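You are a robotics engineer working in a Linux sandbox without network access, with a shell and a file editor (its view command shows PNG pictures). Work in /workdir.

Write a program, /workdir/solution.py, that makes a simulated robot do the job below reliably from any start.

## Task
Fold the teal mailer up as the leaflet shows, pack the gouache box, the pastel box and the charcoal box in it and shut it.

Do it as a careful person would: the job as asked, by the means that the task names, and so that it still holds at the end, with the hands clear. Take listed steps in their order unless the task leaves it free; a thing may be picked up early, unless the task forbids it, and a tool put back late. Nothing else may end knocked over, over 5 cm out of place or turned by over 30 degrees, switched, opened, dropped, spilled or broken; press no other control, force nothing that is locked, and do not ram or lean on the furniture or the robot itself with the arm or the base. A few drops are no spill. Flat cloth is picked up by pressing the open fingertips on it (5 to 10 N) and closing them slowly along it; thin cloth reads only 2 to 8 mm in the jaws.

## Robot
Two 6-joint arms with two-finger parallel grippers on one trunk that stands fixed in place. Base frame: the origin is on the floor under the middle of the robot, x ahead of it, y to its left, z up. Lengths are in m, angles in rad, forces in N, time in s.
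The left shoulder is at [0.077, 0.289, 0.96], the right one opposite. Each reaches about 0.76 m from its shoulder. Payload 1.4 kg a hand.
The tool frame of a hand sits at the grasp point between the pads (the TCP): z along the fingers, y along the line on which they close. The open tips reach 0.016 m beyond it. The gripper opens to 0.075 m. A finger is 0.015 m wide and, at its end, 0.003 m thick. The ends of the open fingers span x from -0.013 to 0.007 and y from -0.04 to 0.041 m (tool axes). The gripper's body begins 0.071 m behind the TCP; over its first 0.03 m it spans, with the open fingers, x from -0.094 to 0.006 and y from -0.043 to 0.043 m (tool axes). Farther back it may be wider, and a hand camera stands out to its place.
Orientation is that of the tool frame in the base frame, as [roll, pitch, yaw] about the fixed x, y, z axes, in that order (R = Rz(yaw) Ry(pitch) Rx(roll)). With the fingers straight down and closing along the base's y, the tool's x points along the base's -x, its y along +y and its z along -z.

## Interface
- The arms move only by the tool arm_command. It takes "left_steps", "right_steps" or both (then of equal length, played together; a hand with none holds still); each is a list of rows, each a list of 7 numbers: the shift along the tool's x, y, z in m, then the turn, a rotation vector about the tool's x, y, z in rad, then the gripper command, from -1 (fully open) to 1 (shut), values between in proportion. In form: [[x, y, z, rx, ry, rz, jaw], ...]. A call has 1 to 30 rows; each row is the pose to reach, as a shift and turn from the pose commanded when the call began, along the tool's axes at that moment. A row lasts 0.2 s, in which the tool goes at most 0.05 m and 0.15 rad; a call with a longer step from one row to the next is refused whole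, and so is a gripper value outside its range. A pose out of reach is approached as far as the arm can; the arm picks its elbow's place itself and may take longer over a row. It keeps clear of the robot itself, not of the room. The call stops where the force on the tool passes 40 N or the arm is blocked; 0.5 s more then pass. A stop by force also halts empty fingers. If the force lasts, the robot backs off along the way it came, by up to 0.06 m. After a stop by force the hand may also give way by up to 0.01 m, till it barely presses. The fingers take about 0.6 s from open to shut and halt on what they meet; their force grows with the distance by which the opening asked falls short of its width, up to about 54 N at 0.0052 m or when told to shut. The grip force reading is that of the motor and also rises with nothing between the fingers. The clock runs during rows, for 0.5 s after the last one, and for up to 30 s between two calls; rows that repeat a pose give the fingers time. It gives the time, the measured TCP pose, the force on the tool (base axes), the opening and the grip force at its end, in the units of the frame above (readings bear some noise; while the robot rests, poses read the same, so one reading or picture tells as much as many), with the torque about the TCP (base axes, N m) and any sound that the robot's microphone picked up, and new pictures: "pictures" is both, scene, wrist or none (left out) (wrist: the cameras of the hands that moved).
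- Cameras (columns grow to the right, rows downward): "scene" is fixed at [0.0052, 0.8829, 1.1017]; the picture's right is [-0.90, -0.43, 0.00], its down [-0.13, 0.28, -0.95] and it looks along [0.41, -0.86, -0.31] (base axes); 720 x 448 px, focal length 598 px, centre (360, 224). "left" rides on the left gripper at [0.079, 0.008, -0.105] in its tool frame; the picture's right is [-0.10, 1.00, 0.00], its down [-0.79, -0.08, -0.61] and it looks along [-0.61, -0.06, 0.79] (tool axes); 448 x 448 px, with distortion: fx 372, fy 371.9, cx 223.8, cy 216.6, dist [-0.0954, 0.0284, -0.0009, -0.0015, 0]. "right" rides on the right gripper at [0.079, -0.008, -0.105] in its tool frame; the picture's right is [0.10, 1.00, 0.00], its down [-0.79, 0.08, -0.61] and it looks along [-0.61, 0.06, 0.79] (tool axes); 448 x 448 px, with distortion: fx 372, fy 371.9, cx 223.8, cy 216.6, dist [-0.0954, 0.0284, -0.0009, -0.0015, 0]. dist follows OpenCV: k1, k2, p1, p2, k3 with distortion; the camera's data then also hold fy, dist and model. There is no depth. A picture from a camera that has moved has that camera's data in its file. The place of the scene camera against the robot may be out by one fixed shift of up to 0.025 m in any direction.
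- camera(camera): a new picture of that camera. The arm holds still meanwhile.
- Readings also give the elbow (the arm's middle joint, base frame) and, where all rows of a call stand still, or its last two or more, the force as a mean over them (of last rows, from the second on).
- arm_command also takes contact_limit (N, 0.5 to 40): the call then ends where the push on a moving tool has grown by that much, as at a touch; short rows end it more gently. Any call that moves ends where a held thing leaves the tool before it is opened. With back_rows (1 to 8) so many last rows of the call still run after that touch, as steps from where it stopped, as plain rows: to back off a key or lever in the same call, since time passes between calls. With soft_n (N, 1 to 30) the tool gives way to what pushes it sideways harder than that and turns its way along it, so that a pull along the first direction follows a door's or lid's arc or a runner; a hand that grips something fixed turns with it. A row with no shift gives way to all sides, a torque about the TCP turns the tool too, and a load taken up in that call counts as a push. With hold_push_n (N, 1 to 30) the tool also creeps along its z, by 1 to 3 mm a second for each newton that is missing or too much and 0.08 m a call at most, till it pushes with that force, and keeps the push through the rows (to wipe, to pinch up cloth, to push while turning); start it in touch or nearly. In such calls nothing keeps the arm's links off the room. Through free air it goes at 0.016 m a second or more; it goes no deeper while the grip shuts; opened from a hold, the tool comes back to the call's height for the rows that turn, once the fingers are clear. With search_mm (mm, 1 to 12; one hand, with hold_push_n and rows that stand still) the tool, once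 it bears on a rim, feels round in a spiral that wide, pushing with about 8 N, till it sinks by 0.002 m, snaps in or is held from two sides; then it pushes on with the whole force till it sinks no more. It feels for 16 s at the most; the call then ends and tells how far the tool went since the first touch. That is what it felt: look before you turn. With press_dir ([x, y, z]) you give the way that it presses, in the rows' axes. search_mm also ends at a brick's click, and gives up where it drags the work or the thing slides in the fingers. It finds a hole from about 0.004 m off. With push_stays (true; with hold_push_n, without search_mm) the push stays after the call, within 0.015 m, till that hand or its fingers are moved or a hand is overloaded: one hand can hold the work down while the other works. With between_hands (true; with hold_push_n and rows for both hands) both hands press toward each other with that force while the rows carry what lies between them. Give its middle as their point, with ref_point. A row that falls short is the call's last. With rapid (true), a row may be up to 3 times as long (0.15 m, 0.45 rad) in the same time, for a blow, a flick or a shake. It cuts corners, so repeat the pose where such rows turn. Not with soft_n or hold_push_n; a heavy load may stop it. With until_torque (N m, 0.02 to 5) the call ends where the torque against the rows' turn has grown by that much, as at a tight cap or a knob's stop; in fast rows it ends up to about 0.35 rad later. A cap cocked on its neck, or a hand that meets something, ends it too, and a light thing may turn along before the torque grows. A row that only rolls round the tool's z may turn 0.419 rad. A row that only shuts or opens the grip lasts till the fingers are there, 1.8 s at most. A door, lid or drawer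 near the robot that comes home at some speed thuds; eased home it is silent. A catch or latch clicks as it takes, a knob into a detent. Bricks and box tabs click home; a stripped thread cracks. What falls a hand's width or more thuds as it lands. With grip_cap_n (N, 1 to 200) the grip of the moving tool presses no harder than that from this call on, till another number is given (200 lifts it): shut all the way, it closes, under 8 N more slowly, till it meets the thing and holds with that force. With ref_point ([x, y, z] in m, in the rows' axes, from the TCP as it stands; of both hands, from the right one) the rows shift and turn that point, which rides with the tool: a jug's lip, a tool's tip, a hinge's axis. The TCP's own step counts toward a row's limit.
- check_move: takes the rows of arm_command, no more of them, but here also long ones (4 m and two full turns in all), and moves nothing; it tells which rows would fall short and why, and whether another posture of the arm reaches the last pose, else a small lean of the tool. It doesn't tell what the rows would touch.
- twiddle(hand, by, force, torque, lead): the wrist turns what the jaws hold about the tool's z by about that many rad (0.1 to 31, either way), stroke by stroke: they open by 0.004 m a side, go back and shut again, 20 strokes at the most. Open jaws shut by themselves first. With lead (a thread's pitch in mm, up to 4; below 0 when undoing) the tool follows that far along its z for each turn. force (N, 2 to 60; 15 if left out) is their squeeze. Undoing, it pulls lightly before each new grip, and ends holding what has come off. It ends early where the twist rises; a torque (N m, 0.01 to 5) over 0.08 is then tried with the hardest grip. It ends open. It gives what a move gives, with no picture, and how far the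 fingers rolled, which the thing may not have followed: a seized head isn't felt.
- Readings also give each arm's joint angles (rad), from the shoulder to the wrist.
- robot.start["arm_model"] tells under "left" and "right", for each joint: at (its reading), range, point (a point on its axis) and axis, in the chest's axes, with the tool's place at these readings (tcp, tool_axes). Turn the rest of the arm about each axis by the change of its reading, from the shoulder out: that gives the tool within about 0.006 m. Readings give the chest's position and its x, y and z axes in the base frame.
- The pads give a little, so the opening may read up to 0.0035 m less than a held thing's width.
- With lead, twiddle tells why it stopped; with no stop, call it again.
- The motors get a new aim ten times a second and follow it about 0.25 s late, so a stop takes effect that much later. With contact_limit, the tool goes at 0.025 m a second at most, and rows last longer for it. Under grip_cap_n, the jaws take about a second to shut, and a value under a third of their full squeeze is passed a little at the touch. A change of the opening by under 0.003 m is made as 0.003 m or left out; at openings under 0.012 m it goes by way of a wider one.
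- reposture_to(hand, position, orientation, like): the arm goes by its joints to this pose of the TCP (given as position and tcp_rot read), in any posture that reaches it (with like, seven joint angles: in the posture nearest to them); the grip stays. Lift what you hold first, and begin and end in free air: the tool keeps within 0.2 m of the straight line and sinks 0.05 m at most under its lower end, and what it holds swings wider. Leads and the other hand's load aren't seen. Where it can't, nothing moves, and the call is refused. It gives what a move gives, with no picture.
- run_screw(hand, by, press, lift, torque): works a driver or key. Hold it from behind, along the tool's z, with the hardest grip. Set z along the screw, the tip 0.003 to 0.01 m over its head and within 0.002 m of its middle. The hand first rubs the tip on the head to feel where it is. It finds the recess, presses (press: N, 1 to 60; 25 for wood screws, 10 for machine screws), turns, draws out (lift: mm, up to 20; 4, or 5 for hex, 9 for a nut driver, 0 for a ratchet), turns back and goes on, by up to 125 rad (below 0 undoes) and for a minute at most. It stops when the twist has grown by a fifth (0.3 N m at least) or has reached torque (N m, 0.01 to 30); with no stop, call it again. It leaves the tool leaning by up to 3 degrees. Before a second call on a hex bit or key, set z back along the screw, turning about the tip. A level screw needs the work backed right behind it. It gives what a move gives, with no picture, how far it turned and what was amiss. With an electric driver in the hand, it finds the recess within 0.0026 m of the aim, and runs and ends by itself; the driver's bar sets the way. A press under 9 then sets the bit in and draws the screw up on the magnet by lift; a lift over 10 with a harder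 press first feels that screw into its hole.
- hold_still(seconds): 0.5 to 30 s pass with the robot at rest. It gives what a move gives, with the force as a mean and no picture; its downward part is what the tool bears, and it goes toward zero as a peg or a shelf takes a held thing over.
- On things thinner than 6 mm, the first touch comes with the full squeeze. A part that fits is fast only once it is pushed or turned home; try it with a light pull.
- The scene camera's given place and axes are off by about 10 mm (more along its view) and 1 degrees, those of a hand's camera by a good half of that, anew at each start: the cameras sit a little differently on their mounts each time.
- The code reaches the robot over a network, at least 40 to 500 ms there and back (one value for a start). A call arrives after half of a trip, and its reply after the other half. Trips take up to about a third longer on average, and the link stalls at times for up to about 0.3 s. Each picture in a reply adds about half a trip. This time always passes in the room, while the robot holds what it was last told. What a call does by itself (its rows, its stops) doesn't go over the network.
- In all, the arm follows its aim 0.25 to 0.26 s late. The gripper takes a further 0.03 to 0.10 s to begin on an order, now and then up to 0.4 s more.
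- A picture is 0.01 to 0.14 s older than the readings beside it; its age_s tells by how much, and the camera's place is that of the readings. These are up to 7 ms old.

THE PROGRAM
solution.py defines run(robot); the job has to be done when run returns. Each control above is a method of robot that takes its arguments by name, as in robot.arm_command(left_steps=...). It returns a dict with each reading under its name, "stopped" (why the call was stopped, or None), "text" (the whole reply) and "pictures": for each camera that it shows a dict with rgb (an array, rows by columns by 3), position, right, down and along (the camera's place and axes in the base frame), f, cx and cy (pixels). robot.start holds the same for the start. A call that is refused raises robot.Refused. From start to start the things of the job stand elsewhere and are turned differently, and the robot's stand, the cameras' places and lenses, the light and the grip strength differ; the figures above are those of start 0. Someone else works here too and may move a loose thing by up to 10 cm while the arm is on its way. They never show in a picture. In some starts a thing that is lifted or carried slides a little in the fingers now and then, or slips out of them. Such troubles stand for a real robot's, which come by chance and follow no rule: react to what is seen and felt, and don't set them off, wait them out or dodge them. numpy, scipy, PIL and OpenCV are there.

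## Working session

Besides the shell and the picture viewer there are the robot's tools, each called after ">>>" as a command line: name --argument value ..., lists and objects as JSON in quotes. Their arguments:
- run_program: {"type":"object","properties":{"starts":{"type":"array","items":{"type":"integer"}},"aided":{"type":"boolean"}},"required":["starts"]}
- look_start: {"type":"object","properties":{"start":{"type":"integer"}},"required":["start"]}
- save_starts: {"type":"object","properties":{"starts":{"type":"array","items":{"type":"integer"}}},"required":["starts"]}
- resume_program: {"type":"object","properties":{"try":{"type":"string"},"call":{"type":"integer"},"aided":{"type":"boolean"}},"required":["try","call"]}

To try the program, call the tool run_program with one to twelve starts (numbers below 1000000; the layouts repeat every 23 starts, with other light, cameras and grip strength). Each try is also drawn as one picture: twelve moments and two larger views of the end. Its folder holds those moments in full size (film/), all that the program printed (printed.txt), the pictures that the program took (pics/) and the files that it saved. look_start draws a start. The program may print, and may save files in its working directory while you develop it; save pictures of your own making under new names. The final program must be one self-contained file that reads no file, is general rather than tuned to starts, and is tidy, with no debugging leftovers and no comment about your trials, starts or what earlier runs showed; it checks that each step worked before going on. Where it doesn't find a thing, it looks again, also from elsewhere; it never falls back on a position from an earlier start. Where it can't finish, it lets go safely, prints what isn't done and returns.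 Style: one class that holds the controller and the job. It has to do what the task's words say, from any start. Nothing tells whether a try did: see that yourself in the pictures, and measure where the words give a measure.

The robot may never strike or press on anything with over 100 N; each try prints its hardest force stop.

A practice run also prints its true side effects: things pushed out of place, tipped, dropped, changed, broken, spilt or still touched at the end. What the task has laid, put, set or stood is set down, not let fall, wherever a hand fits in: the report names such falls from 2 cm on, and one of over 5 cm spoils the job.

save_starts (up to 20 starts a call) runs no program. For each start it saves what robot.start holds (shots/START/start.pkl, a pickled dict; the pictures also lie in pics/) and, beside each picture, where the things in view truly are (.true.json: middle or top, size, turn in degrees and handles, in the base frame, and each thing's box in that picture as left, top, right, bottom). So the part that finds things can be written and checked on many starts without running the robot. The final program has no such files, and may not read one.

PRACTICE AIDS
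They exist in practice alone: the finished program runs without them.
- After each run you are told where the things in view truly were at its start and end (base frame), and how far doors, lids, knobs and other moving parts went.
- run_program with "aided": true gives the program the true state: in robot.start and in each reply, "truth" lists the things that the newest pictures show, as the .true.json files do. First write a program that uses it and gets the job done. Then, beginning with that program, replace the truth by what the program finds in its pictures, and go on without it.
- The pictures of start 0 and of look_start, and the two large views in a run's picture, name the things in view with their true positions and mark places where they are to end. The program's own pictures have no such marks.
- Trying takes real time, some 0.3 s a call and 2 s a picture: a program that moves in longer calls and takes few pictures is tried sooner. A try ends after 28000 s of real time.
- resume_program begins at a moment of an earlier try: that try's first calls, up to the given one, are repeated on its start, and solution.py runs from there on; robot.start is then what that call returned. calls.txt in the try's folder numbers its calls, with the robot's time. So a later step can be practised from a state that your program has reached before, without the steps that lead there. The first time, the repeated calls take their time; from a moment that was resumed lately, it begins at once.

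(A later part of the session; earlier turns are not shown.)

```bash
cd /workdir && cat fin/00_head.py fin/20_card.py fin/52_move.py
```

```text
"""Folds the teal mailer, packs the three boxes in it and shuts it.

Lengths are in metres and angles in radians, unless a name or a comment says otherwise.
"""
import math
import re
from collections import Counter, namedtuple
from contextlib import contextmanager, suppress
from functools import partial
from types import SimpleNamespace

import cv2
import numpy as np
from scipy.linalg import block_diag
from scipy.spatial import cKDTree
from scipy.spatial.transform import Rotation

MM, DEG = 0.001, math.pi / 180
TABLE_Z = 0.74
HANDS = ("left", "right")
OTHER = {"left": "right", "right": "left"}
SIDE = {"left": 1.0, "right": -1.0}
UP = np.array([0.0, 0.0, 1.0])
TROUBLE = (RuntimeError, ValueError)  # a step that goes wrong, or a fit or plan that has no solution


class NoWay(RuntimeError):
    """An arm finds no free way to its aim."""


def Rx(a):
    c, s = math.cos(a), math.sin(a)
    return np.array([[1, 0, 0], [0, c, -s], [0, s, c]])


def Ry(a):
    c, s = math.cos(a), math.sin(a)
    return np.array([[c, 0, s], [0, 1, 0], [-s, 0, c]])


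def Rz(a):
    c, s = math.cos(a), math.sin(a)
    return np.array([[c, -s, 0], [s, c, 0], [0, 0, 1]])


def turn(vector):
    vector = np.array(vector, float)
    return Rotation.from_rotvec(vector.reshape(-1, 3)).as_matrix().reshape(vector.shape + (3,))


def turn_vector(R):
    return Rotation.from_matrix(R).as_rotvec()


def unit(v):
    v = np.asarray(v, float)
    return v / np.linalg.norm(v, axis=-1, keepdims=True)


def wrap(a):
    return (a + math.pi) % (2 * math.pi) - math.pi


def transposed(M):
    return np.swapaxes(M, -1, -2)


def least_gaps(a, a_radii, b, b_radii):
    """For each ball of a, the gap to the nearest ball of b."""
    squares = (a ** 2).sum(-1)[..., None] + (b ** 2).sum(-1)[..., None, :] - 2 * a @ transposed(b)
    return (np.sqrt(np.maximum(squares, 0)) - b_radii).min(-1) - a_radii


Block = namedtuple("Block", "centre axes half")


def block_gap(block, points):
    """How far points are from a block; less than zero within it."""
    d = np.abs((points - block.centre) @ block.axes) - block.half
    return np.linalg.norm(np.maximum(d, 0), axis=-1) + np.minimum(d.max(-1), 0)


# ---------------------------------------------------------------- the mailer
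# The mailer's own axes: u along its length, v from the front wall to the lid, z up from the table.
# Its panels are given as they lie in the flat blank, in mm; the right half is mirrored for the left.

CARD = 3 * MM


def blank_panels():
    """Name -> (parent, point on the crease, crease axis, outline, which outline edges are cut)."""
    def whole(half):
        return half + [(-u, v) for u, v in half[::-1]]

    panels = {
        "base": (None, (0, 0), (1, 0), whole([(98.4, -59), (98.4, 59)]), ""),
        "front": ("base", (0, -59), (-1, 0),
                  whole([(3, -114.9), (8, -118), (11, -125.5), (95, -125.5), (95, -59)]), "ccc...ccc."),
        "back": ("base", (0, 59), (1, 0), whole([(95, 59), (95, 126)]), ""),
        "lid": ("back", (0, 126), (1, 0), whole([(87, 126), (87, 241)]), ""),
        "tuck": ("lid", (0, 241), (1, 0),
                 whole([(82, 241), (82, 280), (80.5, 288), (76, 294.5), (69.5, 299), (62, 300.5)]), "c" * 11),
    }
    ear = [(95, 62), (146, 62), (149, 65), (149, 107.5), (123.5, 121.8), (95, 123.8)]
    sides = {
        "outer": ("base", 98.4, [(98.4, -60), (165.4, -60), (165.4, 60), (98.4, 60)], "c.c."),
        "top": ("outer", 165.4, [(165.4, -55.5), (172, -55.5), (172, 55.5), (165.4, 55.5)], "c.c."),
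        "inner": ("top", 172, [(172, -55.5), (236.5, -53.5), (236.5, -43), (236.5, -18), (236.5, 18), (236.5, 43),
                               (236.5, 53.5), (172, 55.5)], "cc.c.cc."),
        "front ear": ("front", 95, [(u, -v) for u, v in ear[::-1]], "ccccc."),
        "back ear": ("back", 95, ear, "ccccc."),
        "wing": ("lid", 87, [(87, 128), (100, 130.5), (110, 135), (120, 143), (130, 155), (144, 176), (144, 213),
                             (87, 233)], "ccccccc."),
    }
    for side, s in (("left", -1), ("right", 1)):
        for name, (parent, u, outline, cut) in sides.items():
            parent = parent if parent in panels else f"{side} {parent}"
            if s < 0:
                outline, cut = [(-a, b) for a, b in outline[::-1]], cut[-2::-1] + cut[-1]
            panels[f"{side} {name}"] = (parent, (s * u, 0), (0, -s), outline, cut)
    return {name: (parent, np.array([*at, 1.5]) * MM, np.array([*axis, 0.0]), np.array(outline) * MM, cut)
            for name, (parent, at, axis, outline, cut) in panels.items()}


PANELS = blank_panels()
CREASES = [name for name in PANELS if name != "base"]
SLOTS = [np.array([(94, 19), (89.3, 19), (89.3, 43), (94, 43)])[::su * sv] * (su * MM, sv * MM)
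         for su in (1, -1) for sv in (1, -1)]


def panel_frames(angles):
    """Where the points of the flat blank go at crease angles (an array, or degrees by name): name -> (R, shift)."""
    if isinstance(angles, dict):
        angles = np.array([angles.get(name, 0.0) for name in CREASES]) * DEG
    frames = {"base": (about(0, 0 * angles[..., 0]), 0 * angles[..., :3])}
    for k, name in enumerate(CREASES):
        parent, at, axis, _, _ = PANELS[name]
        R, t = frames[parent]
        Q = R @ about(int(axis[0] == 0), axis.sum() * angles[..., k])
        frames[name] = (Q, t + (R - Q) @ at)
    return frames


def panel_corners(angles):
    """The corners of all panels, one panel after the other, in the mailer's axes."""
    return np.concatenate([t[..., None, :] + np.insert(PANELS[name][3], 2, CARD / 2, 1) @ transposed(R)
                           for name, (R, t) in panel_frames(angles).items()], -2)


CORNER_ENDS = np.cumsum([len(panel[3]) for panel in PANELS.values()])[:-1]


def edge_samples(step=4 * MM):
    """Points along the cut edges and creases, their outward normals, the panel of each, and which are on a crease."""
    edges = [("base", slot[i], slot[(i + 1) % 4], False) for slot in SLOTS for i in (1, 3)]
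    for name, (parent, at, axis, outline, cut) in PANELS.items():
        for i, (a, b) in enumerate(zip(outline, np.roll(outline, -1, 0))):
            crease = parent is not None and np.abs(np.cross(np.c_[[a, b], [at[2]] * 2] - at, axis)).max() < 1e-6
            if crease or cut[i:i + 1] == "c":
                edges.append((name, a, b, crease))
    samples = []
    for name, a, b, crease in edges:
        count, along = max(1, int(np.linalg.norm(b - a) / step)), unit(b - a)
        samples += [([*(a + (b - a) * (k + 0.5) / count), CARD / 2], [along[1], -along[0], 0.0], name, crease)
                    for k in range(count)]
    return map(np.array, zip(*samples))


EDGE_POINTS, EDGE_NORMALS, EDGE_OWNERS, EDGE_CREASES = edge_samples()


def convex(outline):
    return cv2.convexHull(outline.astype(np.float32))[:, 0].astype(float)


def borders(polygon):
    """Outward normals and offsets of the sides of a convex polygon."""
    normals = unit((np.roll(polygon, -1, 0) - polygon)[:, ::-1] * (1, -1))
    return normals, (normals * polygon).sum(1)


BORDERS = {name: borders(convex(panel[3])) for name, panel in PANELS.items()}


def panel_gap(name, points):
    """How far points, given in a panel's flat axes, are from it."""
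    normals, offsets = BORDERS[name]
    beside, off = (points[..., :2] @ normals.T - offsets).max(-1), np.abs(points[..., 2] - CARD / 2) - CARD / 2
    return np.hypot(np.maximum(beside, 0), np.maximum(off, 0)) + np.minimum(np.maximum(beside, off), 0)


def panel_hit(name, eye, points):
    """At which share of the way to each point a look from the eye meets a panel; all in the panel's flat axes."""
    rise = points[:, 2] - eye[2]
    share = (CARD / 2 - eye[2]) / np.where(np.abs(rise) < 1e-9, 1e-9, rise)
    hit = eye[:2] + share[:, None] * (points[:, :2] - eye[:2])
    return np.where((share > 0) & (hit @ BORDERS[name][0].T < BORDERS[name][1] + 0.7 * MM).all(1), share, np.inf)


def rim(angles):
    """Points all round the mailer, in its axes; the first four are the corners of its base."""
    frames = panel_frames(angles)
    edges = [frames[name][0] @ point + frames[name][1] for name, point in zip(EDGE_OWNERS[::13], EDGE_POINTS[::13])]
    return np.r_[panel_corners(angles), edges]


def placed(places):
    """The mailer's origin and axes for places (x, y, turn) on the table."""
    places = np.asarray(places, float)
    return places * (1, 1, 0) + TABLE_Z * UP, about(2, places[..., 2])


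def place_distance(a, b):
    return np.linalg.norm((np.asarray(a) - b) * (1, 1, 0.17), axis=-1)


    # ------------------------------------------------------------ moving the hands

    def call(self, control, **arguments):
        try:
            reply = getattr(self.robot, control)(**arguments)
        except self.robot.Refused as refusal:
            raise NoWay(f"{control} was refused: {refusal}") from None
        self.reply.update(reply)
        if "click" in str(reply.get("heard")):
            self.locked.add(self.side_in_work)
        return reply

    def wait(self, seconds):
        self.call("hold_still", seconds=seconds)

    def read(self, hand):
        R = Rotation.from_euler("xyz", self.reply[hand + "_tcp_rot"]).as_matrix()
        return np.array(self.reply[hand + "_position"]), R

    def width(self, hand):
        return self.reply[hand + "_gripper_width"]

    def where(self, hand):
        """The key at which a hand truly is."""
        p, R = self.true_pose(hand, *self.read(hand))
        return Key(p + R @ TIP, R, self.width(hand), hand in self.aim and self.aim[hand].grip, np.zeros(3))

    def settle(self, hand):
        """Takes the place where a hand has come to rest as its aim."""
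        self.command[hand], self.aim[hand] = self.read(hand), self.where(hand)
        self.adrift.add(hand)

    def anchor(self, hand):
        """After a stop the pose that the robot commands is known only roughly; this sets it anew, in free air."""
        p, R = self.command[hand]
        with suppress(NoWay):
            self.call("reposture_to", hand=hand, position=p.tolist(), like=list(self.reply[hand + "_joint angles"]),
                      orientation=Rotation.from_matrix(R).as_euler("xyz").tolist())
            self.adrift.discard(hand)

    def order(self, hand, k):
        """The pose to command for a key, and the joints' room there; soft joints are sent on by what its force bends."""
        p, R = self.pose_to_read(hand, k.tip - k.R @ TIP, k.R)
        q, room = solve_arm(hand, p, R)
        if k.force.any():
            points, axes, _, _ = chain(hand, q)
            torque = (np.cross(axes, (p + R @ TIP)[..., None, :] - points) * k.force[..., None, :]).sum(-1)
            p, R = chain(hand, q + torque / STIFFNESS)[2:]
            room = np.minimum(room, solve_arm(hand, p, R)[1])
        return p, R, room

    def orders(self, hand, keys):
        """Keys with their poses, led in from the pose now commanded in steps that the robot accepts."""
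        rows, (p0, R0) = [], self.command[hand]
        for k in keys:
            p1, R1, _ = self.order(hand, k)
            spin = turn_vector(R0.T @ R1)
            count = 1 + int(max(np.linalg.norm(p1 - p0) / 0.047, np.linalg.norm(spin) / 0.143))
            rows += [(k, p0 + (p1 - p0) * t, R0 @ turn(spin * t)) for t in np.arange(1, count + 1) / count]
            p0, R0 = p1, R1
        return rows

    def steps(self, hand, rows):
        """As many of the first rows as one call takes, in the form that the robot wants."""
        (p0, R0), steps = self.command[hand], []
        for k, p, R in rows[:30]:
            spin, jaw = turn_vector(R0.T @ R), 1.0 if k.grip else 1 - 2 * max(k.width, 1.1 * MM) / OPENING
            if np.linalg.norm(spin) > 1.6:
                break
            steps.append([*map(float, R0.T @ (p - p0)), *map(float, spin), max(float(jaw), -1.0)])
        return steps

    def play(self, hand, keys, **options):
        """Takes a hand through keys, one a row; where it cannot press so hard, it goes on with less force."""
        rows, restarts = self.orders(hand, keys), 0
        while rows:
            steps = self.steps(hand, rows)
            force, done = max(np.linalg.norm(k.force) for k, _, _ in rows[:len(steps)]), 0
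            laden = len(self.load[hand]) > 0
            if any("fall short" in name for name in self.robot.check_move(**{hand + "_steps": steps})):
                if force < 2:
                    raise NoWay(f"the {hand} hand cannot reach its aim")
                trouble, ease = "it cannot press there", 0.8
            else:
                trouble = self.call("arm_command", **{hand + "_steps": steps}, **options)["stopped"]
                self.aim[hand], self.command[hand] = rows[len(steps) - 1][0], rows[len(steps) - 1][1:]
                if not trouble:
                    rows = rows[len(steps):]
                    continue
                # The robot takes card that slides along a finger for a thing that is lost, and a hard push for a block.
                ease = float(not laden) if "held thing left" in trouble else 0.8 * (force > 9)
                done = int((re.findall(r"row (\d+)", trouble) or [1])[0]) - 1
                self.command, self.adrift = {h: self.read(h) for h in HANDS}, set(HANDS)
                if ease and self.aim[OTHER[hand]].force.any():
                    self.play(OTHER[hand], [self.aim[OTHER[hand]]])
            restarts += 1
            if not ease or restarts > 9:
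                self.aim = {h: self.where(h) for h in HANDS}
                raise RuntimeError(f"the {hand} hand was stopped: {trouble}")
            rows = self.orders(hand, [k._replace(force=k.force * ease) for k, _, _ in rows[done:]])

    def move(self, hand, *keys, speed=0.12, spin=0.55, hold=0, exact=False, **options):
        """Goes straight from key to key; with `exact`, it then makes up for what friction has left over."""
        a, rows = self.aim[hand], []
        for b in keys:
            twist = turn_vector(a.R.T @ b.R)
            seconds = max(np.linalg.norm(b.tip - a.tip) / speed, np.linalg.norm(twist) / spin,
                          np.linalg.norm(b.force - a.force) / 25, 0.01)
            count = math.ceil(5 * seconds)
            for t in np.arange(1, count + 1) / count:
                width = b.width if a.grip else a.width + (b.width - a.width) * t
                rows.append(Key(a.tip + (b.tip - a.tip) * t, a.R @ turn(twist * t), width, b.grip,
                                a.force + (b.force - a.force) * t))
            a = b
        self.play(hand, rows + rows[-1:] * hold, **options)
        miss = a.tip - self.where(hand).tip
        if exact and 2 * MM < np.linalg.norm(miss) < 10 * MM:
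            self.move(hand, a._replace(tip=a.tip + miss), speed=0.05)

    def land(self, hand, k, **options):
        """Goes softly to a key at which the fingers, or what they hold, press on something."""
        way = np.linalg.norm(k.tip - self.aim[hand].tip) + MM
        self.move(hand, k, speed=0.028 * way / (way + np.linalg.norm(k.force) / 350), **options)

    def trace(self, hand, keys, speed=0.06):
        """Goes through keys against a load, adding the force that makes up for each step's lag."""
        extra = np.zeros(3)
        for k in keys:
            self.move(hand, k._replace(force=k.force + extra), speed=speed)
            lag = k.tip - self.where(hand).tip
            extra = np.clip(extra + 0.7 * stiffness_at(hand, joints_at(hand, k)[0], k.tip) @ lag, -12, 12)

    def clearance(self, hand, q, opening):
        """How much room an arm, with what it carries, has at these postures."""
        balls, radii = body_balls(hand, q, opening), BODY_RADII
        gap = (block_gap(PLATFORM, balls) - radii)[..., :-3].min(-1) - 0.01
        if len(self.load[hand]):
            p, R = chain(hand, q)[2:]
            balls = np.concatenate([balls, p[..., None, :] + self.load[hand] @ transposed(R)], -2)
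            radii, gap = np.r_[radii, [LOAD_RADIUS] * len(self.load[hand])], np.minimum(gap, self.on_table(p))
        gaps = balls[..., 2] - TABLE_Z - 0.02
        origin, axes = self.mailer()
        for name, (R, t) in panel_frames(self.x[ANGLES]).items():
            gaps = np.minimum(gaps, panel_gap(name, ((balls - origin) @ axes - t) @ R))
        for block in (*self.room.values(), *map(self.block_of, self.boxes)):
            gaps = np.minimum(gaps, block_gap(block, balls))
        gaps = np.minimum(gaps, least_gaps(balls, 0.015, self.arm_balls(OTHER[hand])[12:], BODY_RADII[12:]))
        return np.minimum(gap, (gaps - radii).min(-1))

    def arm_balls(self, hand):
        k = self.where(hand)
        return body_balls(hand, joints_at(hand, k)[0], k.width)

    def route(self, hand, start, goal, opening):
        """Postures between which an arm goes straight, by its joints, through free air."""
        weight, ends = np.array([0.4, 0.4, 0.35, 0.25, 0.2, 0.1]), np.array([start, goal])

        def room_at(q):
            in_joints = solve_arm(hand, *self.pose_to_read(hand, *chain(hand, q)[2:]))[1]
            return np.minimum(self.clearance(hand, q, opening), 0.4 * in_joints)

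        def apart(a, b):
            return np.linalg.norm((a - b) * weight, axis=-1)

        def free(a, b):
            path = np.linspace(a, b, 2 + int(apart(a, b) / 0.015))
            needed = np.minimum((tight + 0.15 * apart(path[:, None], ends)).min(1), 0.025)
            return (room_at(path) >= needed).all()

        tight = room_at(ends) - 0.003
        way, trees, random = [start, goal], ([[start]], [[goal]]), np.random.default_rng(1)
        for n in range(0 if free(start, goal) else 900):
            tree, other = trees[n % 2], trees[1 - n % 2]
            q = tree[random.integers(len(tree))][-1]
            q = q + random.normal(size=6) * 0.05 / weight + (other[0][0] - q) * random.uniform(0, 0.4)
            q = np.clip(q, Q_LOW + 0.15, Q_HIGH - 0.15)
            near, far = (min(branches, key=lambda branch: apart(branch[-1], q)) for branches in (tree, other))
            if free(near[-1], q):
                tree.append(near + [q])
                if free(far[-1], q):
                    way = (tree[-1] + far[::-1])[::1 - 2 * (n % 2)]
                    break
            if n == 899:
                raise NoWay(f"the {hand} hand finds no free way")
        short, i = [start], 0
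        while i < len(way) - 1:
            i = next(j for j in range(len(way) - 1, i, -1) if j == i + 1 or free(way[i], way[j]))
            short.append(way[i])
        return short

    def travel(self, hand, goal):
        """Takes a hand to a key by a free way."""
        if hand in self.adrift:
            self.anchor(hand)
        now = self.aim[hand]
        way = self.route(hand, joints_at(hand, now)[0], joints_at(hand, goal)[0], max(goal.width, now.width))
        rows = []
        for a, b in zip(way, way[1:]):
            p, R = chain(hand, np.linspace(a, b, 21))[2:]
            spins = turn_vector(transposed(R[:-1]) @ R[1:])
            count = 1 + int(20 * max(np.linalg.norm(np.diff(p, axis=0), axis=1).max() / 0.035,
                                     np.linalg.norm(spins, axis=1).max() / 0.125))
            places = zip(*chain(hand, np.linspace(a, b, count + 1)[1:])[2:])
            rows += [goal._replace(tip=p + R @ TIP, R=R) for p, R in places]
        self.play(hand, rows)

    def park(self, hand):
        rest = key((250, 300 * SIDE[hand], 990), hand_axes(0, 10), 75)
        if np.linalg.norm(self.aim[hand].tip - rest.tip) > 0.01:
            self.travel(hand, rest)
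```

```bash
cd /workdir && cat fin/10_arm.py | sed -n 1,171p; cat dev/devtail.py; ls runs/094_start999 runs/094_start999/film runs/094_start999/pics | head -60
```

```text
# ---------------------------------------------------------------- the arms

DOWN = np.diag([-1.0, 1.0, -1.0])
SHOULDER_Z, BASE_X, BASE_Y, SHOULDER_OUT = 0.96, 0.06, 0.3, 0.02
UPPER, FORE, FORE_UP, WRIST, HAND, CRANK = 0.264, 0.245, 0.06, 0.074, 0.1662, 0.044
Q_LOW = np.array([-2.58, -1.536, -1.536, -3.107, -1.536, -2.059])
Q_HIGH = np.array([2.58, 2.059, 1.483, -0.035, 1.536, 2.059])
OPENING = 0.075
TIP = np.array([0.006, 0.0, 0.0155])  # the end of the shut fingers, in tool axes
EYE, SIGHT = np.array([0.079, 0, -0.105]), unit((-0.39, 0, 0.92))  # the camera, and its look past the fingertips
STIFFNESS = np.array([80.0, 80, 80, 10, 10, 10])  # of the joints, N m / rad
PLATFORM = Block(np.array([0, 0, 0.847]), np.eye(3), np.array([0.157, 1, 0.047]))
LINKS = ((SHOULDER_OUT, 0, 0), (0, 0, UPPER), (FORE, 0, FORE_UP), (0, 0, -WRIST), (0, 0, 0), (-CRANK, 0, -HAND))


def about(axis, angle):
    """Rotation matrices about the x, y or z axis (0, 1, 2), for an array of angles."""
    R = np.zeros(np.shape(angle) + (3, 3))
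    i, j = (axis + 1) % 3, (axis + 2) % 3
    R[..., axis, axis], R[..., i, i], R[..., j, i] = 1, np.cos(angle), np.sin(angle)
    R[..., j, j], R[..., i, j] = R[..., i, i], -R[..., j, i]
    return R


def chain(hand, q):
    """Points on the six joint axes, the axes, and the tool's place and axes."""
    p, R = np.zeros(q.shape[:-1] + (3,)) + (BASE_X, SIDE[hand] * BASE_Y, SHOULDER_Z), np.eye(3)
    points, axes = [], []
    for k, axis in enumerate((2, 1, 1, 1, 0, 2)):
        R = R @ about(axis, q[..., k])
        points.append(p)
        axes.append(R[..., axis])
        p = p + R @ LINKS[k]
    return np.stack(points, -2), np.stack(axes, -2), p, R @ DOWN


def solve_arm(hand, p, R):
    """Joint angles for tool poses, and the least room that is left in their ranges."""
    w = p - CRANK * R[..., 0] - HAND * R[..., 2] - (BASE_X, SIDE[hand] * BASE_Y, SHOULDER_Z)
    q0 = np.arctan2(w[..., 1], w[..., 0])
    M = about(2, -q0) @ R @ DOWN
    pitch = np.arctan2(M[..., 0, 2], M[..., 2, 2])
    x = np.hypot(w[..., 0], w[..., 1]) - SHOULDER_OUT + WRIST * np.sin(pitch)
    z = w[..., 2] + WRIST * np.cos(pitch)
    fore, d = math.hypot(FORE, FORE_UP), np.hypot(x, z)
    bend = np.arccos(np.clip((d * d - UPPER ** 2 - fore ** 2) / (2 * UPPER * fore), -1, 1))
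    q1 = np.arctan2(x, z) - np.arctan2(fore * np.sin(bend), UPPER + fore * np.cos(bend))
    q2 = bend - math.atan2(FORE, FORE_UP)
    q = np.stack([q0, q1, q2, pitch - q1 - q2, np.arcsin(np.clip(-M[..., 1, 2], -1, 1)),
                  np.arctan2(M[..., 1, 0], M[..., 1, 1])], -1)
    return q, np.minimum(np.minimum(q - Q_LOW, Q_HIGH - q).min(-1), (UPPER + fore - d) * 10)


def hand_axes(heading, lean=0.0, roll=0.0):
    """Fingers down, the hand's bulk toward `heading`, the tips leaning toward it and rolled to its left (degrees)."""
    return about(2, np.radians(heading)) @ about(0, np.radians(roll)) @ about(1, -np.radians(lean)) @ DOWN


def hand_balls():
    """Balls that fill a shut hand (tool axes), their radii, and the side to which each moves as it opens."""
    balls = []
    for z, thick, heel, count in ((14.5, 3, -6, 3), (8, 4, -11, 4), (0, 5, -17, 5), (-10, 7.5, -25, 5), (-20, 10, -32, 5),
                                  (-32, 15, -43, 4), (-45, 21, -58, 4), (-60, 27, -82, 5)):
        balls += [(x, s * thick / 2, z, thick / 2, s) for x in np.linspace(heel, 7 - thick / 2, count) for s in (-1, 1)]
    balls += [(x, y, -75, 11, 0) for x in (-80, -56, -32, -7) for y in (-34, -12, 12, 34)]
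    balls += [(-44, 0, z, 31, 0) for z in (-108, -136, -165)]
    balls += [(5, 0, -100, 11, 0), (28, 0, -106, 9, 0), (50, 0, -110, 9, 0), (76, 0, -110, 21, 0)]
    balls = np.array(balls)
    return balls[:, :3] * MM, balls[:, 3] * MM, balls[:, 4:] * (0, 0.5, 0)


BALLS, BALL_RADII, BALL_TRAVEL = hand_balls()
ARM_BALLS = ((4, 5, 0, 0.033), (3, 4, 0, 0.037), (3, 4, 0.5, 0.037), (2, 3, 0.8, 0.042), (2, 3, 0.6, 0.045),
             (2, 3, 0.4, 0.05), (2, 3, 0.2, 0.05), (2, 3, 0, 0.05))  # between which joints, how far along, radius
BODY_RADII = np.r_[BALL_RADII, 0.031, 0.031, [ball[3] for ball in ARM_BALLS]]
OUTER_BALLS = np.r_[0, 1, 4, 5, 34, 35, 52, 53, 60, 61, 68:74, 76:87:3, 77, 83, 86:len(BODY_RADII)]  # enough for its outline


def body_balls(hand, q, opening):
    """Centres of the balls that fill a hand, its wrist and its forearm."""
    points, axes, p, R = chain(hand, q)
    local = BALLS + BALL_TRAVEL * np.asarray(opening)[..., None, None]
    arm = [points[..., 4, :] + out * axes[..., 4, :] for out in (0.04, 0.07)]
    arm += [points[..., a, :] * (1 - share) + points[..., b, :] * share for a, b, share, _ in ARM_BALLS]
    return np.concatenate([p[..., None, :] + local @ transposed(R), np.stack(arm, -2)], -2)


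def cross_matrix(v):
    return np.array([[0, -v[2], v[1]], [v[2], 0, -v[0]], [-v[1], v[0], 0]])


# What makes a hand lie off its reading: joint offsets, sag under gravity, a shift, a lean, a slow
# warp over the table, and the camera's seat on the hand (turn, shift). Expected values and spreads.
ERROR_MEAN = np.r_[np.zeros(6), [0, 2e-3, 3e-3, 12e-3, 12e-3, 0.1], np.zeros(21)]
ERROR_SPREAD = np.r_[[0.012, 0.02, 0.02, 0.07, 0.012, 0.018], [1e-6, 2e-3, 2e-3, 0.012, 0.012, 0.08],
                     [0.012] * 3, [0.012] * 3, [0.012] * 9, [0.009] * 3, [0.008] * 3]
N_ERROR = len(ERROR_MEAN)


def error_terms(hand, p, R):
    """Matrix from an arm's error terms to the turn and shift of its tool, for a pose as it is read."""
    points, axes, _, _ = chain(hand, solve_arm(hand, p, R)[0])
    links = (points[..., 1:5, :] + points[..., 2:, :]) / 2
    centres = np.concatenate([points[..., :1, :], links, (p - R @ (0.04, 0, 0.11))[..., None, :]], -2)
    borne = np.triu(np.ones((6, 6))) * -9.81 * np.array([0, 1.2, 0.9, 0.4, 0.35, 0.7])
    moment = borne @ centres - points * borne.sum(1)[:, None]
    torque = axes[..., 0] * moment[..., 1] - axes[..., 1] * moment[..., 0]
    F = np.zeros(p.shape[:-1] + (6, N_ERROR))
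    F[..., :3, :6], F[..., 3:, :6] = transposed(axes), transposed(np.cross(axes, p[..., None, :] - points))
    F[..., 6:12] = F[..., :6] * torque[..., None, :]
    F[..., 3:, 12:15] = F[..., :3, 15:18] = np.eye(3)
    for i in range(3):
        F[..., 3 + i, 18 + 3 * i:21 + 3 * i] = p - (0.38, 0.05, 0.78)
    return F


def stiffness_at(hand, q, point):
    """Force per shift at a point of the hand."""
    points, axes, _, _ = chain(hand, q)
    J = np.cross(axes, point - points)
    return np.linalg.inv(J.T @ (J / STIFFNESS[:, None]))


# A key is an aim for a hand: the middle between its fingertips, its axes, its opening, whether it
# grips, and the force with which it presses.
Key = namedtuple("Key", "tip R width grip force")


def key(place, R, width=0.0, finger=0, grip=False, force=(0, 0, 0)):
    """A key from mm; with `finger` (1 or -1), `place` is meant for the tip of that finger."""
    tip = np.array(place, float) - finger * R[..., 1] * (width / 2 + 1)
    return Key(tip * MM, R, width * MM, grip, np.array(force, float))


def shifted(k, *by):
    """The key moved by so many mm, without its force."""
    return k._replace(tip=k.tip + np.array(by) * MM, force=np.zeros(3))


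def pressing(k, newtons):
    return k._replace(force=-newtons * UP)


def bearing_down(k, newtons):
    """The key pressing down, and a little along its fingers, which spares the wrist."""
    return k._replace(force=newtons * (0.35 * k.R[:, 2] * (1, 1, 0) - UP))


def opened(k, width):
    return k._replace(width=width * MM, grip=False)


def moved(k, origin, axes):
    return k._replace(tip=origin + axes @ k.tip, R=axes @ k.R, force=axes @ k.force)


def swung(k, about_point, degrees):
    """The key turned about a point (mm) by a rotation vector."""
    Q, at = turn(np.array(degrees) * DEG), np.array(about_point) * MM
    return k._replace(tip=at + Q @ (k.tip - at), R=Q @ k.R)


def mirrored(k):
    flip = np.array([-1.0, 1, 1])
    return k._replace(tip=flip * k.tip, R=flip[:, None] * k.R * (1, -1, 1), force=flip * k.force)


def joints_at(hand, k):
    return solve_arm(hand, k.tip - k.R @ TIP, k.R)



# ======================================================== development only
import pickle, traceback, sys, glob, time
np.set_printoptions(precision=3, suppress=True, linewidth=200)
TRUE_NAME = {n: (n + ' wall' if n.split()[-1] in ('front', 'back', 'outer', 'inner') else n.replace('top', 'wall top')) for n in CREASES}
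TRUE_NAME.update({'tuck': 'tuck flap', 'left wing': 'left lid wing', 'right wing': 'right lid wing'})
SHORT = {n: ''.join(w[0] for w in n.split()) if ' ' in n else n[0].upper() for n in CREASES}
def plain(v):
    if isinstance(v, (Key, Block)): return ('@' + type(v).__name__, *v)
    if isinstance(v, dict): return {k: plain(x) for k, x in v.items()}
    if isinstance(v, list): return [plain(x) for x in v]
    return v
def fancy(v):
    if isinstance(v, tuple) and v and isinstance(v[0], str) and v[0][0] == '@': return globals()[v[0][1:]](*v[1:])
    if isinstance(v, dict): return {k: fancy(x) for k, x in v.items()}
    if isinstance(v, list): return [fancy(x) for x in v]
    return v
def print(*a): DEV.say('!!', *a)
class Dev(MailerJob):
    TRUST = False
    def __init__(self, robot):
        global DEV
        DEV = self
        self.calls, self.truth, self.fresh, self.log, self.looks, self.marks, self.t0, self.gauge, self.shown, self.seenat = 0, {}, [], [], [], {}, time.time(), None, {}, {}
        self.out = open('log.txt', 'w')
        super().__init__(robot); self.note(robot.start)
    def say(self, *a): self.out.write(' '.join(map(str, a)) + '\n'); self.out.flush()
    def note(self, r):
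        self.fresh = [t['name'].replace('teal mailer ', '') for t in r.get('truth', [])]
        for n, t in zip(self.fresh, r.get('truth', [])):
            if n in self.truth and n.split()[-1] in ('box', 'mailer') and math.dist(t['centre'], self.truth[n]['centre']) > .02 and n.split()[0] not in getattr(self, 'step', '') and not (n == 'teal mailer' and getattr(self, 'step', '')[:4] in ('push', 'carr')): self.say('   JUMP', n, self.calls, np.round(np.subtract(t['centre'], self.truth[n]['centre']) / MM))
        self.truth.update(zip(self.fresh, r.get('truth', []))); self.seenat.update({n: self.calls for n in self.fresh})
        if r.get('heard'): self.say('   heard', r['heard'], self.calls)
        if r.get('stopped'): self.say('   stop', self.calls, r['stopped'][11:].split(';')[0][:90])
    def call(self, control, **kw):
        r = super().call(control, **kw); self.calls += 1; self.note(r); return r
    def snap(self, hand):
        v = super().snap(hand); pic = dict(self.reply['pictures'][hand]); pic['rgb'] = cv2.imencode('.png', np.asarray(pic['rgb']))[1]
        self.log.append(dict(call=self.calls, hand=hand, picture=pic, p=v.p, R=v.R, opening=v.opening, other=v.other_arm)); v.n = len(self.log) - 1
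        return v
    def true_place(self, name='teal mailer'):
        t = self.truth[name]; p = np.array([*t['centre'][:2], t['yaw'] * DEG])
        if self.gauge is None: return p
        a, b = self.gauge; q = b + Rz(b[2] - a[2]) @ (p - a)
        return np.r_[q[:2], wrap(q[2] + 1.) - 1.]
    def true_angles(self):
        return {n: self.truth[TRUE_NAME[n]]['now'] for n in CREASES if TRUE_NAME[n] in self.truth}
    def get_bearings(self):
        super().get_bearings()
        if self.truth:
            self.gauge = (self.true_place(), self.x[PLACE].copy())
            self.say('boxes', {n: ((p - self.true_place(n + ' box'))[:2] / MM).round() for n, p in self.boxes.items() if n + ' box' in self.truth})
    def look(self, hand, least=2):
        n0, x0, P0, c0 = len(self.log), self.x.copy(), self.P.copy(), self.calls
        super().look(hand, least); f = lambda v: ','.join(f'{x:.0f}' for x in v)
        s = f'   look {len(self.looks)} {hand[0]}{len(self.log) - n0} m{self.ratio:.2f} c{self.cover:.2f} @{f(self.x[PLACE] / (MM, MM, DEG))}'
        entry = dict(views=list(range(n0, len(self.log))), x0=x0, P0=P0, x=self.x.copy(), P=self.P.astype(np.float32), step=getattr(self, 'step', ''))
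        if self.truth:
            self.call('camera', camera='scene'); p, A = self.true_place(), self.true_angles(); t = self.truth['teal mailer']
            entry.update(place=p, angles=A, stale=[n for n in A if self.seenat[TRUE_NAME[n]] <= c0], tilt=t['tilt'])
            d = self.x[PLACE] - p; s += f' err {f((d[0] / MM, d[1] / MM, wrap(d[2]) / DEG))}' + (f' tilt{t["tilt"]}' if t['tilt'] else '')
            for n, a in A.items():
                if abs(a - self.shown.get(n, 0)) > 2.5 or abs(a - self.angle(n)) > 4:
                    s += f' {SHORT[n]}={a:.0f}' + ('?' if n in entry['stale'] else '') + (f'({self.angle(n):.0f})' if abs(a - self.angle(n)) > 2 else ''); self.shown[n] = a
            bad = np.linalg.norm(d[:2]) > .006 or abs(wrap(d[2])) > 3 * DEG or any(abs(a - self.angle(n)) > 10 for n, a in A.items() if n not in entry['stale'] and n.split()[-1] not in ('top', 'inner'))
            if bad: s += ' BAD'
            if self.TRUST is True or (self.TRUST and bad):
                self.x[ARM['left']], self.x[ARM['right']] = x0[ARM['left']], x0[ARM['right']]; self.P = P0.copy()
                self.assume(PLACE, p, (.001, .001, .005)); self.assume(np.arange(POSE.start + 2, POSE.start + 5), 0, 1e-4)
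                self.expect({n: a for n, a in A.items() if n not in entry['stale']}, 1)
                self.expect({n: x0[ANGLE[n]] / DEG for n in entry['stale']}, 3)
        else:
            for n in CREASES:
                if abs(self.angle(n) - self.shown.get(n, 0)) > 3: s += f' {SHORT[n]}={self.angle(n):.0f}'; self.shown[n] = self.angle(n)
        self.looks.append(entry); self.say(s)
    def evidence(self, views, found):
        r = super().evidence(views, found); self.places or self.say('calibration', np.round(r, 2)); self.ratio, self.cover, self.nexp = *r, len(found.expected); return r
    def glance(self, hand):
        try: super().glance(hand)
        finally: self.say(f'   glance #{len(self.log) - 1} n{self.nexp} m{self.ratio:.2f} c{self.cover:.2f}')
    def sight_box(self, name, view, reach):
        ok = super().sight_box(name, view, reach); e = ''
        if ok and name + ' box' in self.fresh: d = self.boxes[name] - self.true_place(name + ' box'); e = f'err {d[0] / MM:.0f},{d[1] / MM:.0f},{wrap(2 * d[2]) / 2 / DEG:.0f}'
        self.say(f'   {name} #{view.n} s{self.last_score:.2f}', e); return ok
    def change(self, *a):
        r = MailerJob.change(*a); self.out.write(f' ~{r:.2f}'); return r
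    def see_box(self, *a, **kw):
        r = super().see_box(*a, **kw); self.last_score = r[0]; return r
    def until(self, what, done, step, tries=5):
        def marked():
            self.mark(); step()
        return super().until(what, done, marked, tries)
    def mark(self):
        d = {k: v for k, v in self.__dict__.items() if k not in ('robot', 'log', 'looks', 'marks', 'out', 't0', 'reply', 'last_view')}
        d['reply'] = {k: v for k, v in self.reply.items() if k != 'pictures'}
        d['last_view'] = {h: SimpleNamespace(**{k: x for k, x in vars(v).items() if k not in ('raw', 'rgb', 'light', 'tint', 'teal', 'hidden')}) for h, v in self.last_view.items()}
        self.marks[self.calls] = pickle.dumps(plain(d)); self.say(f'#{self.calls}')
    def restore(self, run, call):
        L = pickle.load(open(glob.glob(f'/workdir/runs/{run}')[0] + '/log.pkl', 'rb')); self.__dict__.update(fancy(pickle.loads(L['marks'][call])))
    def tips(self, tag, *hands):
        o, Q = self.mailer(); f = lambda v: ','.join(f'{x:.0f}' for x in v); s = f'      {tag} #{self.calls}'
        for h in hands:
            k = self.where(h); s += f' {h[0]}:{f((k.tip - o) @ Q / MM)} lag {f((self.aim[h].tip - k.tip) @ Q / MM)} w{k.width / MM:.1f}'
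        if self.truth:
            self.call('camera', camera='scene'); d = self.true_place() - self.x[PLACE]; s += f' | {f(d @ Q / (MM, MM, DEG))} t{self.truth["teal mailer"]["tilt"]}'
            for n, a in self.true_angles().items():
                if abs(a - self.shown.get(n, 0)) > 2: s += f' {SHORT[n]}={a:.0f}'; self.shown[n] = a
        self.say(s)
    VERBOSE = False
    def move(self, hand, *keys, **kw):
        self.depth = getattr(self, 'depth', 0) + 1
        try: super().move(hand, *keys, **kw)
        finally: self.depth -= 1
        if self.VERBOSE and not self.depth: self.tips('', hand)
    def save(self):
        pickle.dump(dict(views=self.log, looks=self.looks, marks=self.marks, x=self.x, P=self.P, truth=self.truth), open('log.pkl', 'wb'))
def traced(name):
    inner = getattr(Dev, name)
    def outer(self, *a, **kw):
        self.step = name + ' ' + ' '.join(str(x) for x in a if isinstance(x, (str, bool, int))); self.say(' ', self.step); return inner(self, *a, **kw)
    setattr(Dev, name, outer)
for _n in 'push carry pinch_up raise_walls take_hold fold_ears lean_lid fold_side wipe_again press_side fold_wing fold_tuck shut move_box draw_near survey'.split(): traced(_n)
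def run(robot):
    c = Dev(robot)
    try: exp(c)
    except Exception: c.say(traceback.format_exc()[-900:])
    if c.truth: c.say('END', ' '.join(f'{SHORT[n]}={a:.0f}' for n, a in c.true_angles().items()))
    c.say('calls', c.calls, 'robot time', c.reply['time'], 'real', round(time.time() - c.t0), 'done:', c.finished[-1:]); c.save()
def _has_box(self, name):
    r = MailerJob.has_box(self, name); k = self.where('right')
    if not r: self.say(f'      has_box w{k.width / MM:.1f} g{self.reply["right_grasp_force"]} tip', (k.tip / MM).round(), 'lag', ((self.aim['right'].tip - k.tip) / MM).round(), 'F', self.reply['right_ft_force'])
    return r
Dev.has_box = _has_box
def _anchor(self, hand):
    def off(): return f'{np.linalg.norm(self.command[hand][0] - self.read(hand)[0]) / MM:.0f}/{1000 * np.linalg.norm(turn_vector(self.command[hand][1].T @ self.read(hand)[1])):.0f}'
    a, t, o = off(), self.reply['time'], self.read(OTHER[hand])[0]; MailerJob.anchor(self, hand)
    self.say(f'      anchor {hand[0]} {a} -> {off()} {self.reply["time"] - t:.1f}s other {np.linalg.norm(o - self.read(OTHER[hand])[0]) / MM:.0f}', 'REFUSED' * (hand in self.adrift))
Dev.anchor = _anchor
def _grip_lightly(self, hand, k):
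    n = self.calls; MailerJob.grip_lightly(self, hand, k); self.say(f'      light {self.calls - n} w{self.width(hand) / MM:.1f} g{self.reply[hand + "_grasp_force"]}')
Dev.grip_lightly = _grip_lightly
runs/094_start999:
calls.txt
film
film.png
log.pkl
log.txt
pics
printed.txt
solution.py

runs/094_start999/film:
00_942s.png
01_1009s.png
02_1090s.png
03_1176s.png
04_1252s.png
05_1321s.png
06_1412s.png
07_1508s.png
08_1659s.png
09_1827s.png
10_1989s.png
11_2010s.png

runs/094_start999/pics:
1025_right.json
1025_right.png
1028_right.json
1028_right.png
1031_right.json
1031_right.png
1032_scene.json
1032_scene.png
1043_right.json
1043_right.png
1054_right.json
1054_right.png
1057_right.json
1057_right.png
1060_right.json
1060_right.png
1063_right.json
1063_right.png
1068_left.json
1068_left.png
1071_left.json
1071_left.png
1072_scene.json
1072_scene.png
1170_right.json
1170_right.png
1173_right.json
1173_right.png
1174_scene.json
1174_scene.png
1253_right.json
1253_right.png
1256_right.json
1256_right.png
1259_right.json
```

```bash
cd /workdir; ./go2 False "c.VERBOSE=True; c.work_on_side('right')" 094_start999:545; grep -n "" runs/094_start999/calls.txt | sed -n '1,3p;918,921p' | cut -c1-150
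```

```text
094_start999:545 -> 973
1:1 0.1 s check_move
2:2 1.3 s arm_command
3:3 1.4 s check_move
918:918 997.6 s check_move
919:919 999.4 s arm_command
920:920 999.5 s camera
921:921 1001.8 s check_move
```

>>> resume_program --try "094_start999" --call 973 --aided true

```text
start 999: the program ran to its end; ended at 1189 s after 198 calls; force stops 1, the hardest at 40 N; side effects: gift box left back ear is still touched; picture: runs/095_start999/film.png
truly, at the start (base frame, m): teal mailer middle [0.301, 0.126, 0.742], turned -23.0 degrees; gouache box middle [0.662, -0.036, 0.748], turned 129.0 degrees; teal mailer inside top [0.302, 0.13, 0.743], turned -23.0 degrees; pastel box middle [0.489, -0.151, 0.748], turned 118.0 degrees; charcoal box middle [0.578, -0.074, 0.748], turned -34.0 degrees; teal mailer back wall middle [0.336, 0.211, 0.742], turned to 0.0 degrees (shut 90.0, open 0.0); teal mailer lid middle [0.371, 0.295, 0.742], turned to -0.0 degrees (shut 90.0, open 0.0); teal mailer right back ear middle [0.448, 0.163, 0.742], turned to -0.0 degrees (shut 90.0, open 0.0); teal mailer left back ear middle [0.224, 0.257, 0.742], turned to -0.0 degrees (shut 90.0, open 0.0); teal mailer right lid wing middle [0.475, 0.252, 0.742], turned to -0.0 degrees (shut 90.0, open 0.0); teal mailer right outer wall middle [0.422, 0.075, 0.742], turned to 0.0 degrees (shut 90.0, open 0.0); teal mailer left lid wing middle [0.268, 0.339, 0.742], turned to -0.0 degrees (shut 90.0, open 0.0); teal mailer left outer wall middle [0.179, 0.177, 0.742], turned to 0.0 degrees (shut 90.0, open 0.0); teal mailer front wall middle [0.265, 0.041, 0.742], turned to -0.0 degrees (shut 90.0, open 0.0); teal mailer right wall top middle [0.456, 0.061,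 0.742], turned to -0.0 degrees (shut 90.0, open 0.0); teal mailer tuck flap middle [0.405, 0.376, 0.742], turned to 0.0 degrees (shut 90.0, open 0.0)
truly, at the end (base frame, m): teal mailer middle [0.392, 0.022, 0.742], turned -92.0 degrees; teal mailer inside top [0.396, 0.022, 0.743], turned -92.0 degrees; teal mailer left back ear middle [0.429, 0.112, 0.775], turned to 98.2 degrees (shut 90.0, open 0.0); teal mailer left front ear middle [0.363, 0.119, 0.775], turned to 88.5 degrees (shut 90.0, open 0.0); teal mailer left outer wall middle [0.398, 0.154, 0.743], turned to 0.4 degrees (shut 90.0, open 0.0); teal mailer right inner wall middle [0.387, -0.103, 0.814], turned to 70.1 degrees (shut 90.0, open 0.0); teal mailer right wall top middle [0.386, -0.127, 0.789], turned to 27.9 degrees (shut 90.0, open 0.0); teal mailer left lid wing middle [0.473, 0.13, 0.865], turned to 0.1 degrees (shut 90.0, open 0.0); teal mailer left wall top middle [0.399, 0.191, 0.743], turned to 0.0 degrees (shut 90.0, open 0.0); teal mailer back wall middle [0.451, 0.019, 0.776], turned to 90.1 degrees (shut 90.0, open 0.0); teal mailer right front ear middle [0.355, -0.071, 0.774], turned to 90.0 degrees (shut 90.0, open 0.0); teal mailer right outer wall middle [0.387, -0.101, 0.764], turned to 42.1 degrees (shut 90.0, open 0.0); teal mailer front wall middle [0.333, 0.024, 0.775], turned to 89.3 degrees (shut 90.0, open 0.0); teal mailer left inner wall middle [0.401, 0.227, 0.744], turned to -0.1 degrees (shut 90.0, open 0.0); teal mailer lid middle [0.468, 0.018, 0.864], turned to -17.1 degrees (shut 90.0, open 0.0); teal mailer right back ear middle [0.421, -0.073, 0.774], turned to 92.3 degrees (shut 90.0, open 0.0)
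truly, parts that move: teal mailer back wall turns from 90 (shut) to 0 (open) degrees: 0 at the start, 0 to 92.3 on the way, 90.1 at the end; teal mailer lid turns from 90 (shut) to 0 (open) degrees: -0 at the start, -18.4 to -0 on the way, -17.1 at the end; teal mailer right back ear turns from 90 (shut) to 0 (open) degrees: -0 at the start, -0 to 108.1 on the way, 92.3 at the end; teal mailer left back ear turns from 90 (shut) to 0 (open) degrees: -0 at the start, -0 to 99.9 on the way, 98.2 at the end; teal mailer right lid wing turns from 90 (shut) to 0 (open) degrees: -0 at the start, -1.4 to -0 on the way, -1.2 at the end; teal mailer right outer wall turns from 90 (shut) to 0 (open) degrees: 0 at the start, 0 to 81.9 on the way, 42.1 at the end; teal mailer left lid wing turns from 90 (shut) to 0 (open) degrees: -0 at the start, -0 to 0.1 on the way, 0.1 at the end; teal mailer left outer wall turns from 90 (shut) to 0 (open) degrees: 0 at the start, 0 to 5.2 on the way, 0.4 at the end
```

```bash
cd /workdir && sed -n '/fold_side/,$p' runs/095_start999/log.txt | cut -c7-150
```

```text
_side right
 #599 r:235,-4,41 lag 1,-1,-0 w48.4 | -0,-6,-1 t0
 #601 r:235,-5,31 lag 1,-0,-0 w48.4 | -0,-6,-1 t0
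 #603 l:-97,25,35 lag -1,-3,-2 w2.2 | -0,-5,-1 t5 lo=5
 #605 r:156,2,32 lag -8,-7,2 w48.2 | -13,-2,1 t3 lo=3 ro=25 rt=72 ri=58
 #607 l:-103,28,33 lag 8,-5,0 w2.2 | -9,0,0 t0 lo=1 rt=58
 #609 r:129,-6,47 lag 2,1,-1 w48.4 | -2,-4,0 t0 ro=31 ri=63
 #611 r:112,-5,62 lag 2,0,-0 w48.5 | -1,-4,0 t0 ro=53 rt=55
 #613 r:102,-5,68 lag -3,0,4 w48.5 | -1,-4,0 t0 lbe=93 ro=65
 #615 r:103,-6,65 lag -7,1,10 w39.7 | -1,-4,0 t0 rt=53
 #617 r:98,-7,59 lag -8,2,6 w43.7 | -1,-4,0 t0
 #619 l:-96,30,37 lag -1,-4,-3 w2.2 | -4,-3,-1 t1 lbe=95
 #621 r:92,-6,56 lag -2,1,-1 w46.9 | -9,-2,-1 t0 B=90 ri=65 rfe=97 rbe=98
 #623 r:88,-4,59 lag 1,-1,-13 w46.9 | -11,-1,-1 t0 rt=44 ri=73 rfe=110 rbe=108
p 625 row 2 (right hand): the force on the tool passed its limit at 40 N (the readings are from 
 #626 r:73,7,60 lag 16,-12,-22 w44.6 | -24,7,1 t1 lbe=98 ro=72 rt=38 ri=79 rfe=130 rbe=92
 #628 r:58,17,61 lag 34,-22,-32 w40.0 | -38,15,3 t1 ro=76 rt=2 ri=113
 #630 r:47,25,62 lag 37,-30,-40 w40.6 | -48,20,4 t1 lbe=100 rt=4
 #632 r:49,25,58 lag 34,-30,-45 w40.6 | -48,20,4 t1
 #634 r:50,25,62 lag 43,-30,-47 w35.3 | -48,20,4 t1 rt=1
 #636 r:50,25,62 lag 44,-30,-47 w33.4 | -48,20,4 t1 ro=79 ri=115
 #638 r:52,27,63 lag 43,-32,-48 w34.6 | -48,20,4 t1 rt=9 ri=106 rfe=128
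light 4 w34.6 g9.8
 #640 r:54,25,58 lag 41,-30,-51 w34.6 | -48,20,4 t1
 #642 r:52,27,63 lag 42,-32,-53 w34.6 | -47,20,4 t1
 #644 r:53,27,63 lag 40,-32,-53 w31.0 | -47,20,5 t1 rt=1 ri=114 rfe=126
 #646 r:52,26,63 lag 41,-31,-41 w29.8 | -47,20,5 t1
 #648 r:52,26,64 lag 42,-31,-42 w28.6 | -47,20,5 t1
 #650 r:54,27,64 lag 40,-32,-42 w29.8 | -47,20,5 t1 rt=9 ri=107 rfe=123
light 4 w29.8 g9.9
 #652 r:56,26,59 lag 38,-31,-52 w29.8 | -46,20,5 t1
 #654 r:54,28,64 lag 40,-33,-54 w29.8 | -46,20,5 t1 rfe=120
 #656 r:54,28,64 lag 39,-33,-54 w26.4 | -46,20,5 t1 rt=0 ri=116
 #658 r:55,28,64 lag 38,-33,-49 w25.8 | -46,20,5 t1 ro=81
 #660 r:55,28,64 lag 40,-33,-49 w25.0 | -46,20,5 t1 rfe=117
 #662 r:55,28,65 lag 39,-33,-50 w26.2 | -46,21,5 t1 rt=9 ri=109
light 4 w26.2 g9.4
 #664 r:58,26,59 lag 37,-31,-52 w26.0 | -46,21,5 t1 rfe=114
 #666 r:55,28,64 lag 39,-33,-54 w26.0 | -46,21,5 t1
 #668 r:55,28,64 lag 38,-33,-54 w23.6 | -46,21,5 t1 rt=0 ri=118
P teal mailer 670 [-20. -25.  -2.]
 #670 r:95,-6,95 lag -0,1,5 w30.4 | -21,2,0 t0 ro=44 rt=29 ri=71 rfe=90
anchor r 5/9 -> 2/5 1.6s other 0 
k 1 r2 m0.49 c0.92 @397,21,-92 err 5,-1,-0 lbe=98(92) rt=28(39) ri=70(56) rbe=92(81) BAD
89 B=90 L=-17 T=11 lo=0 lt=0 li=-0 lfe=88 lbe=98 lw=0 ro=42 rt=28 ri=70 rfe=90 rbe=92 rw=-1
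677 robot time 1185.7 real 138 done: ['lid']
```

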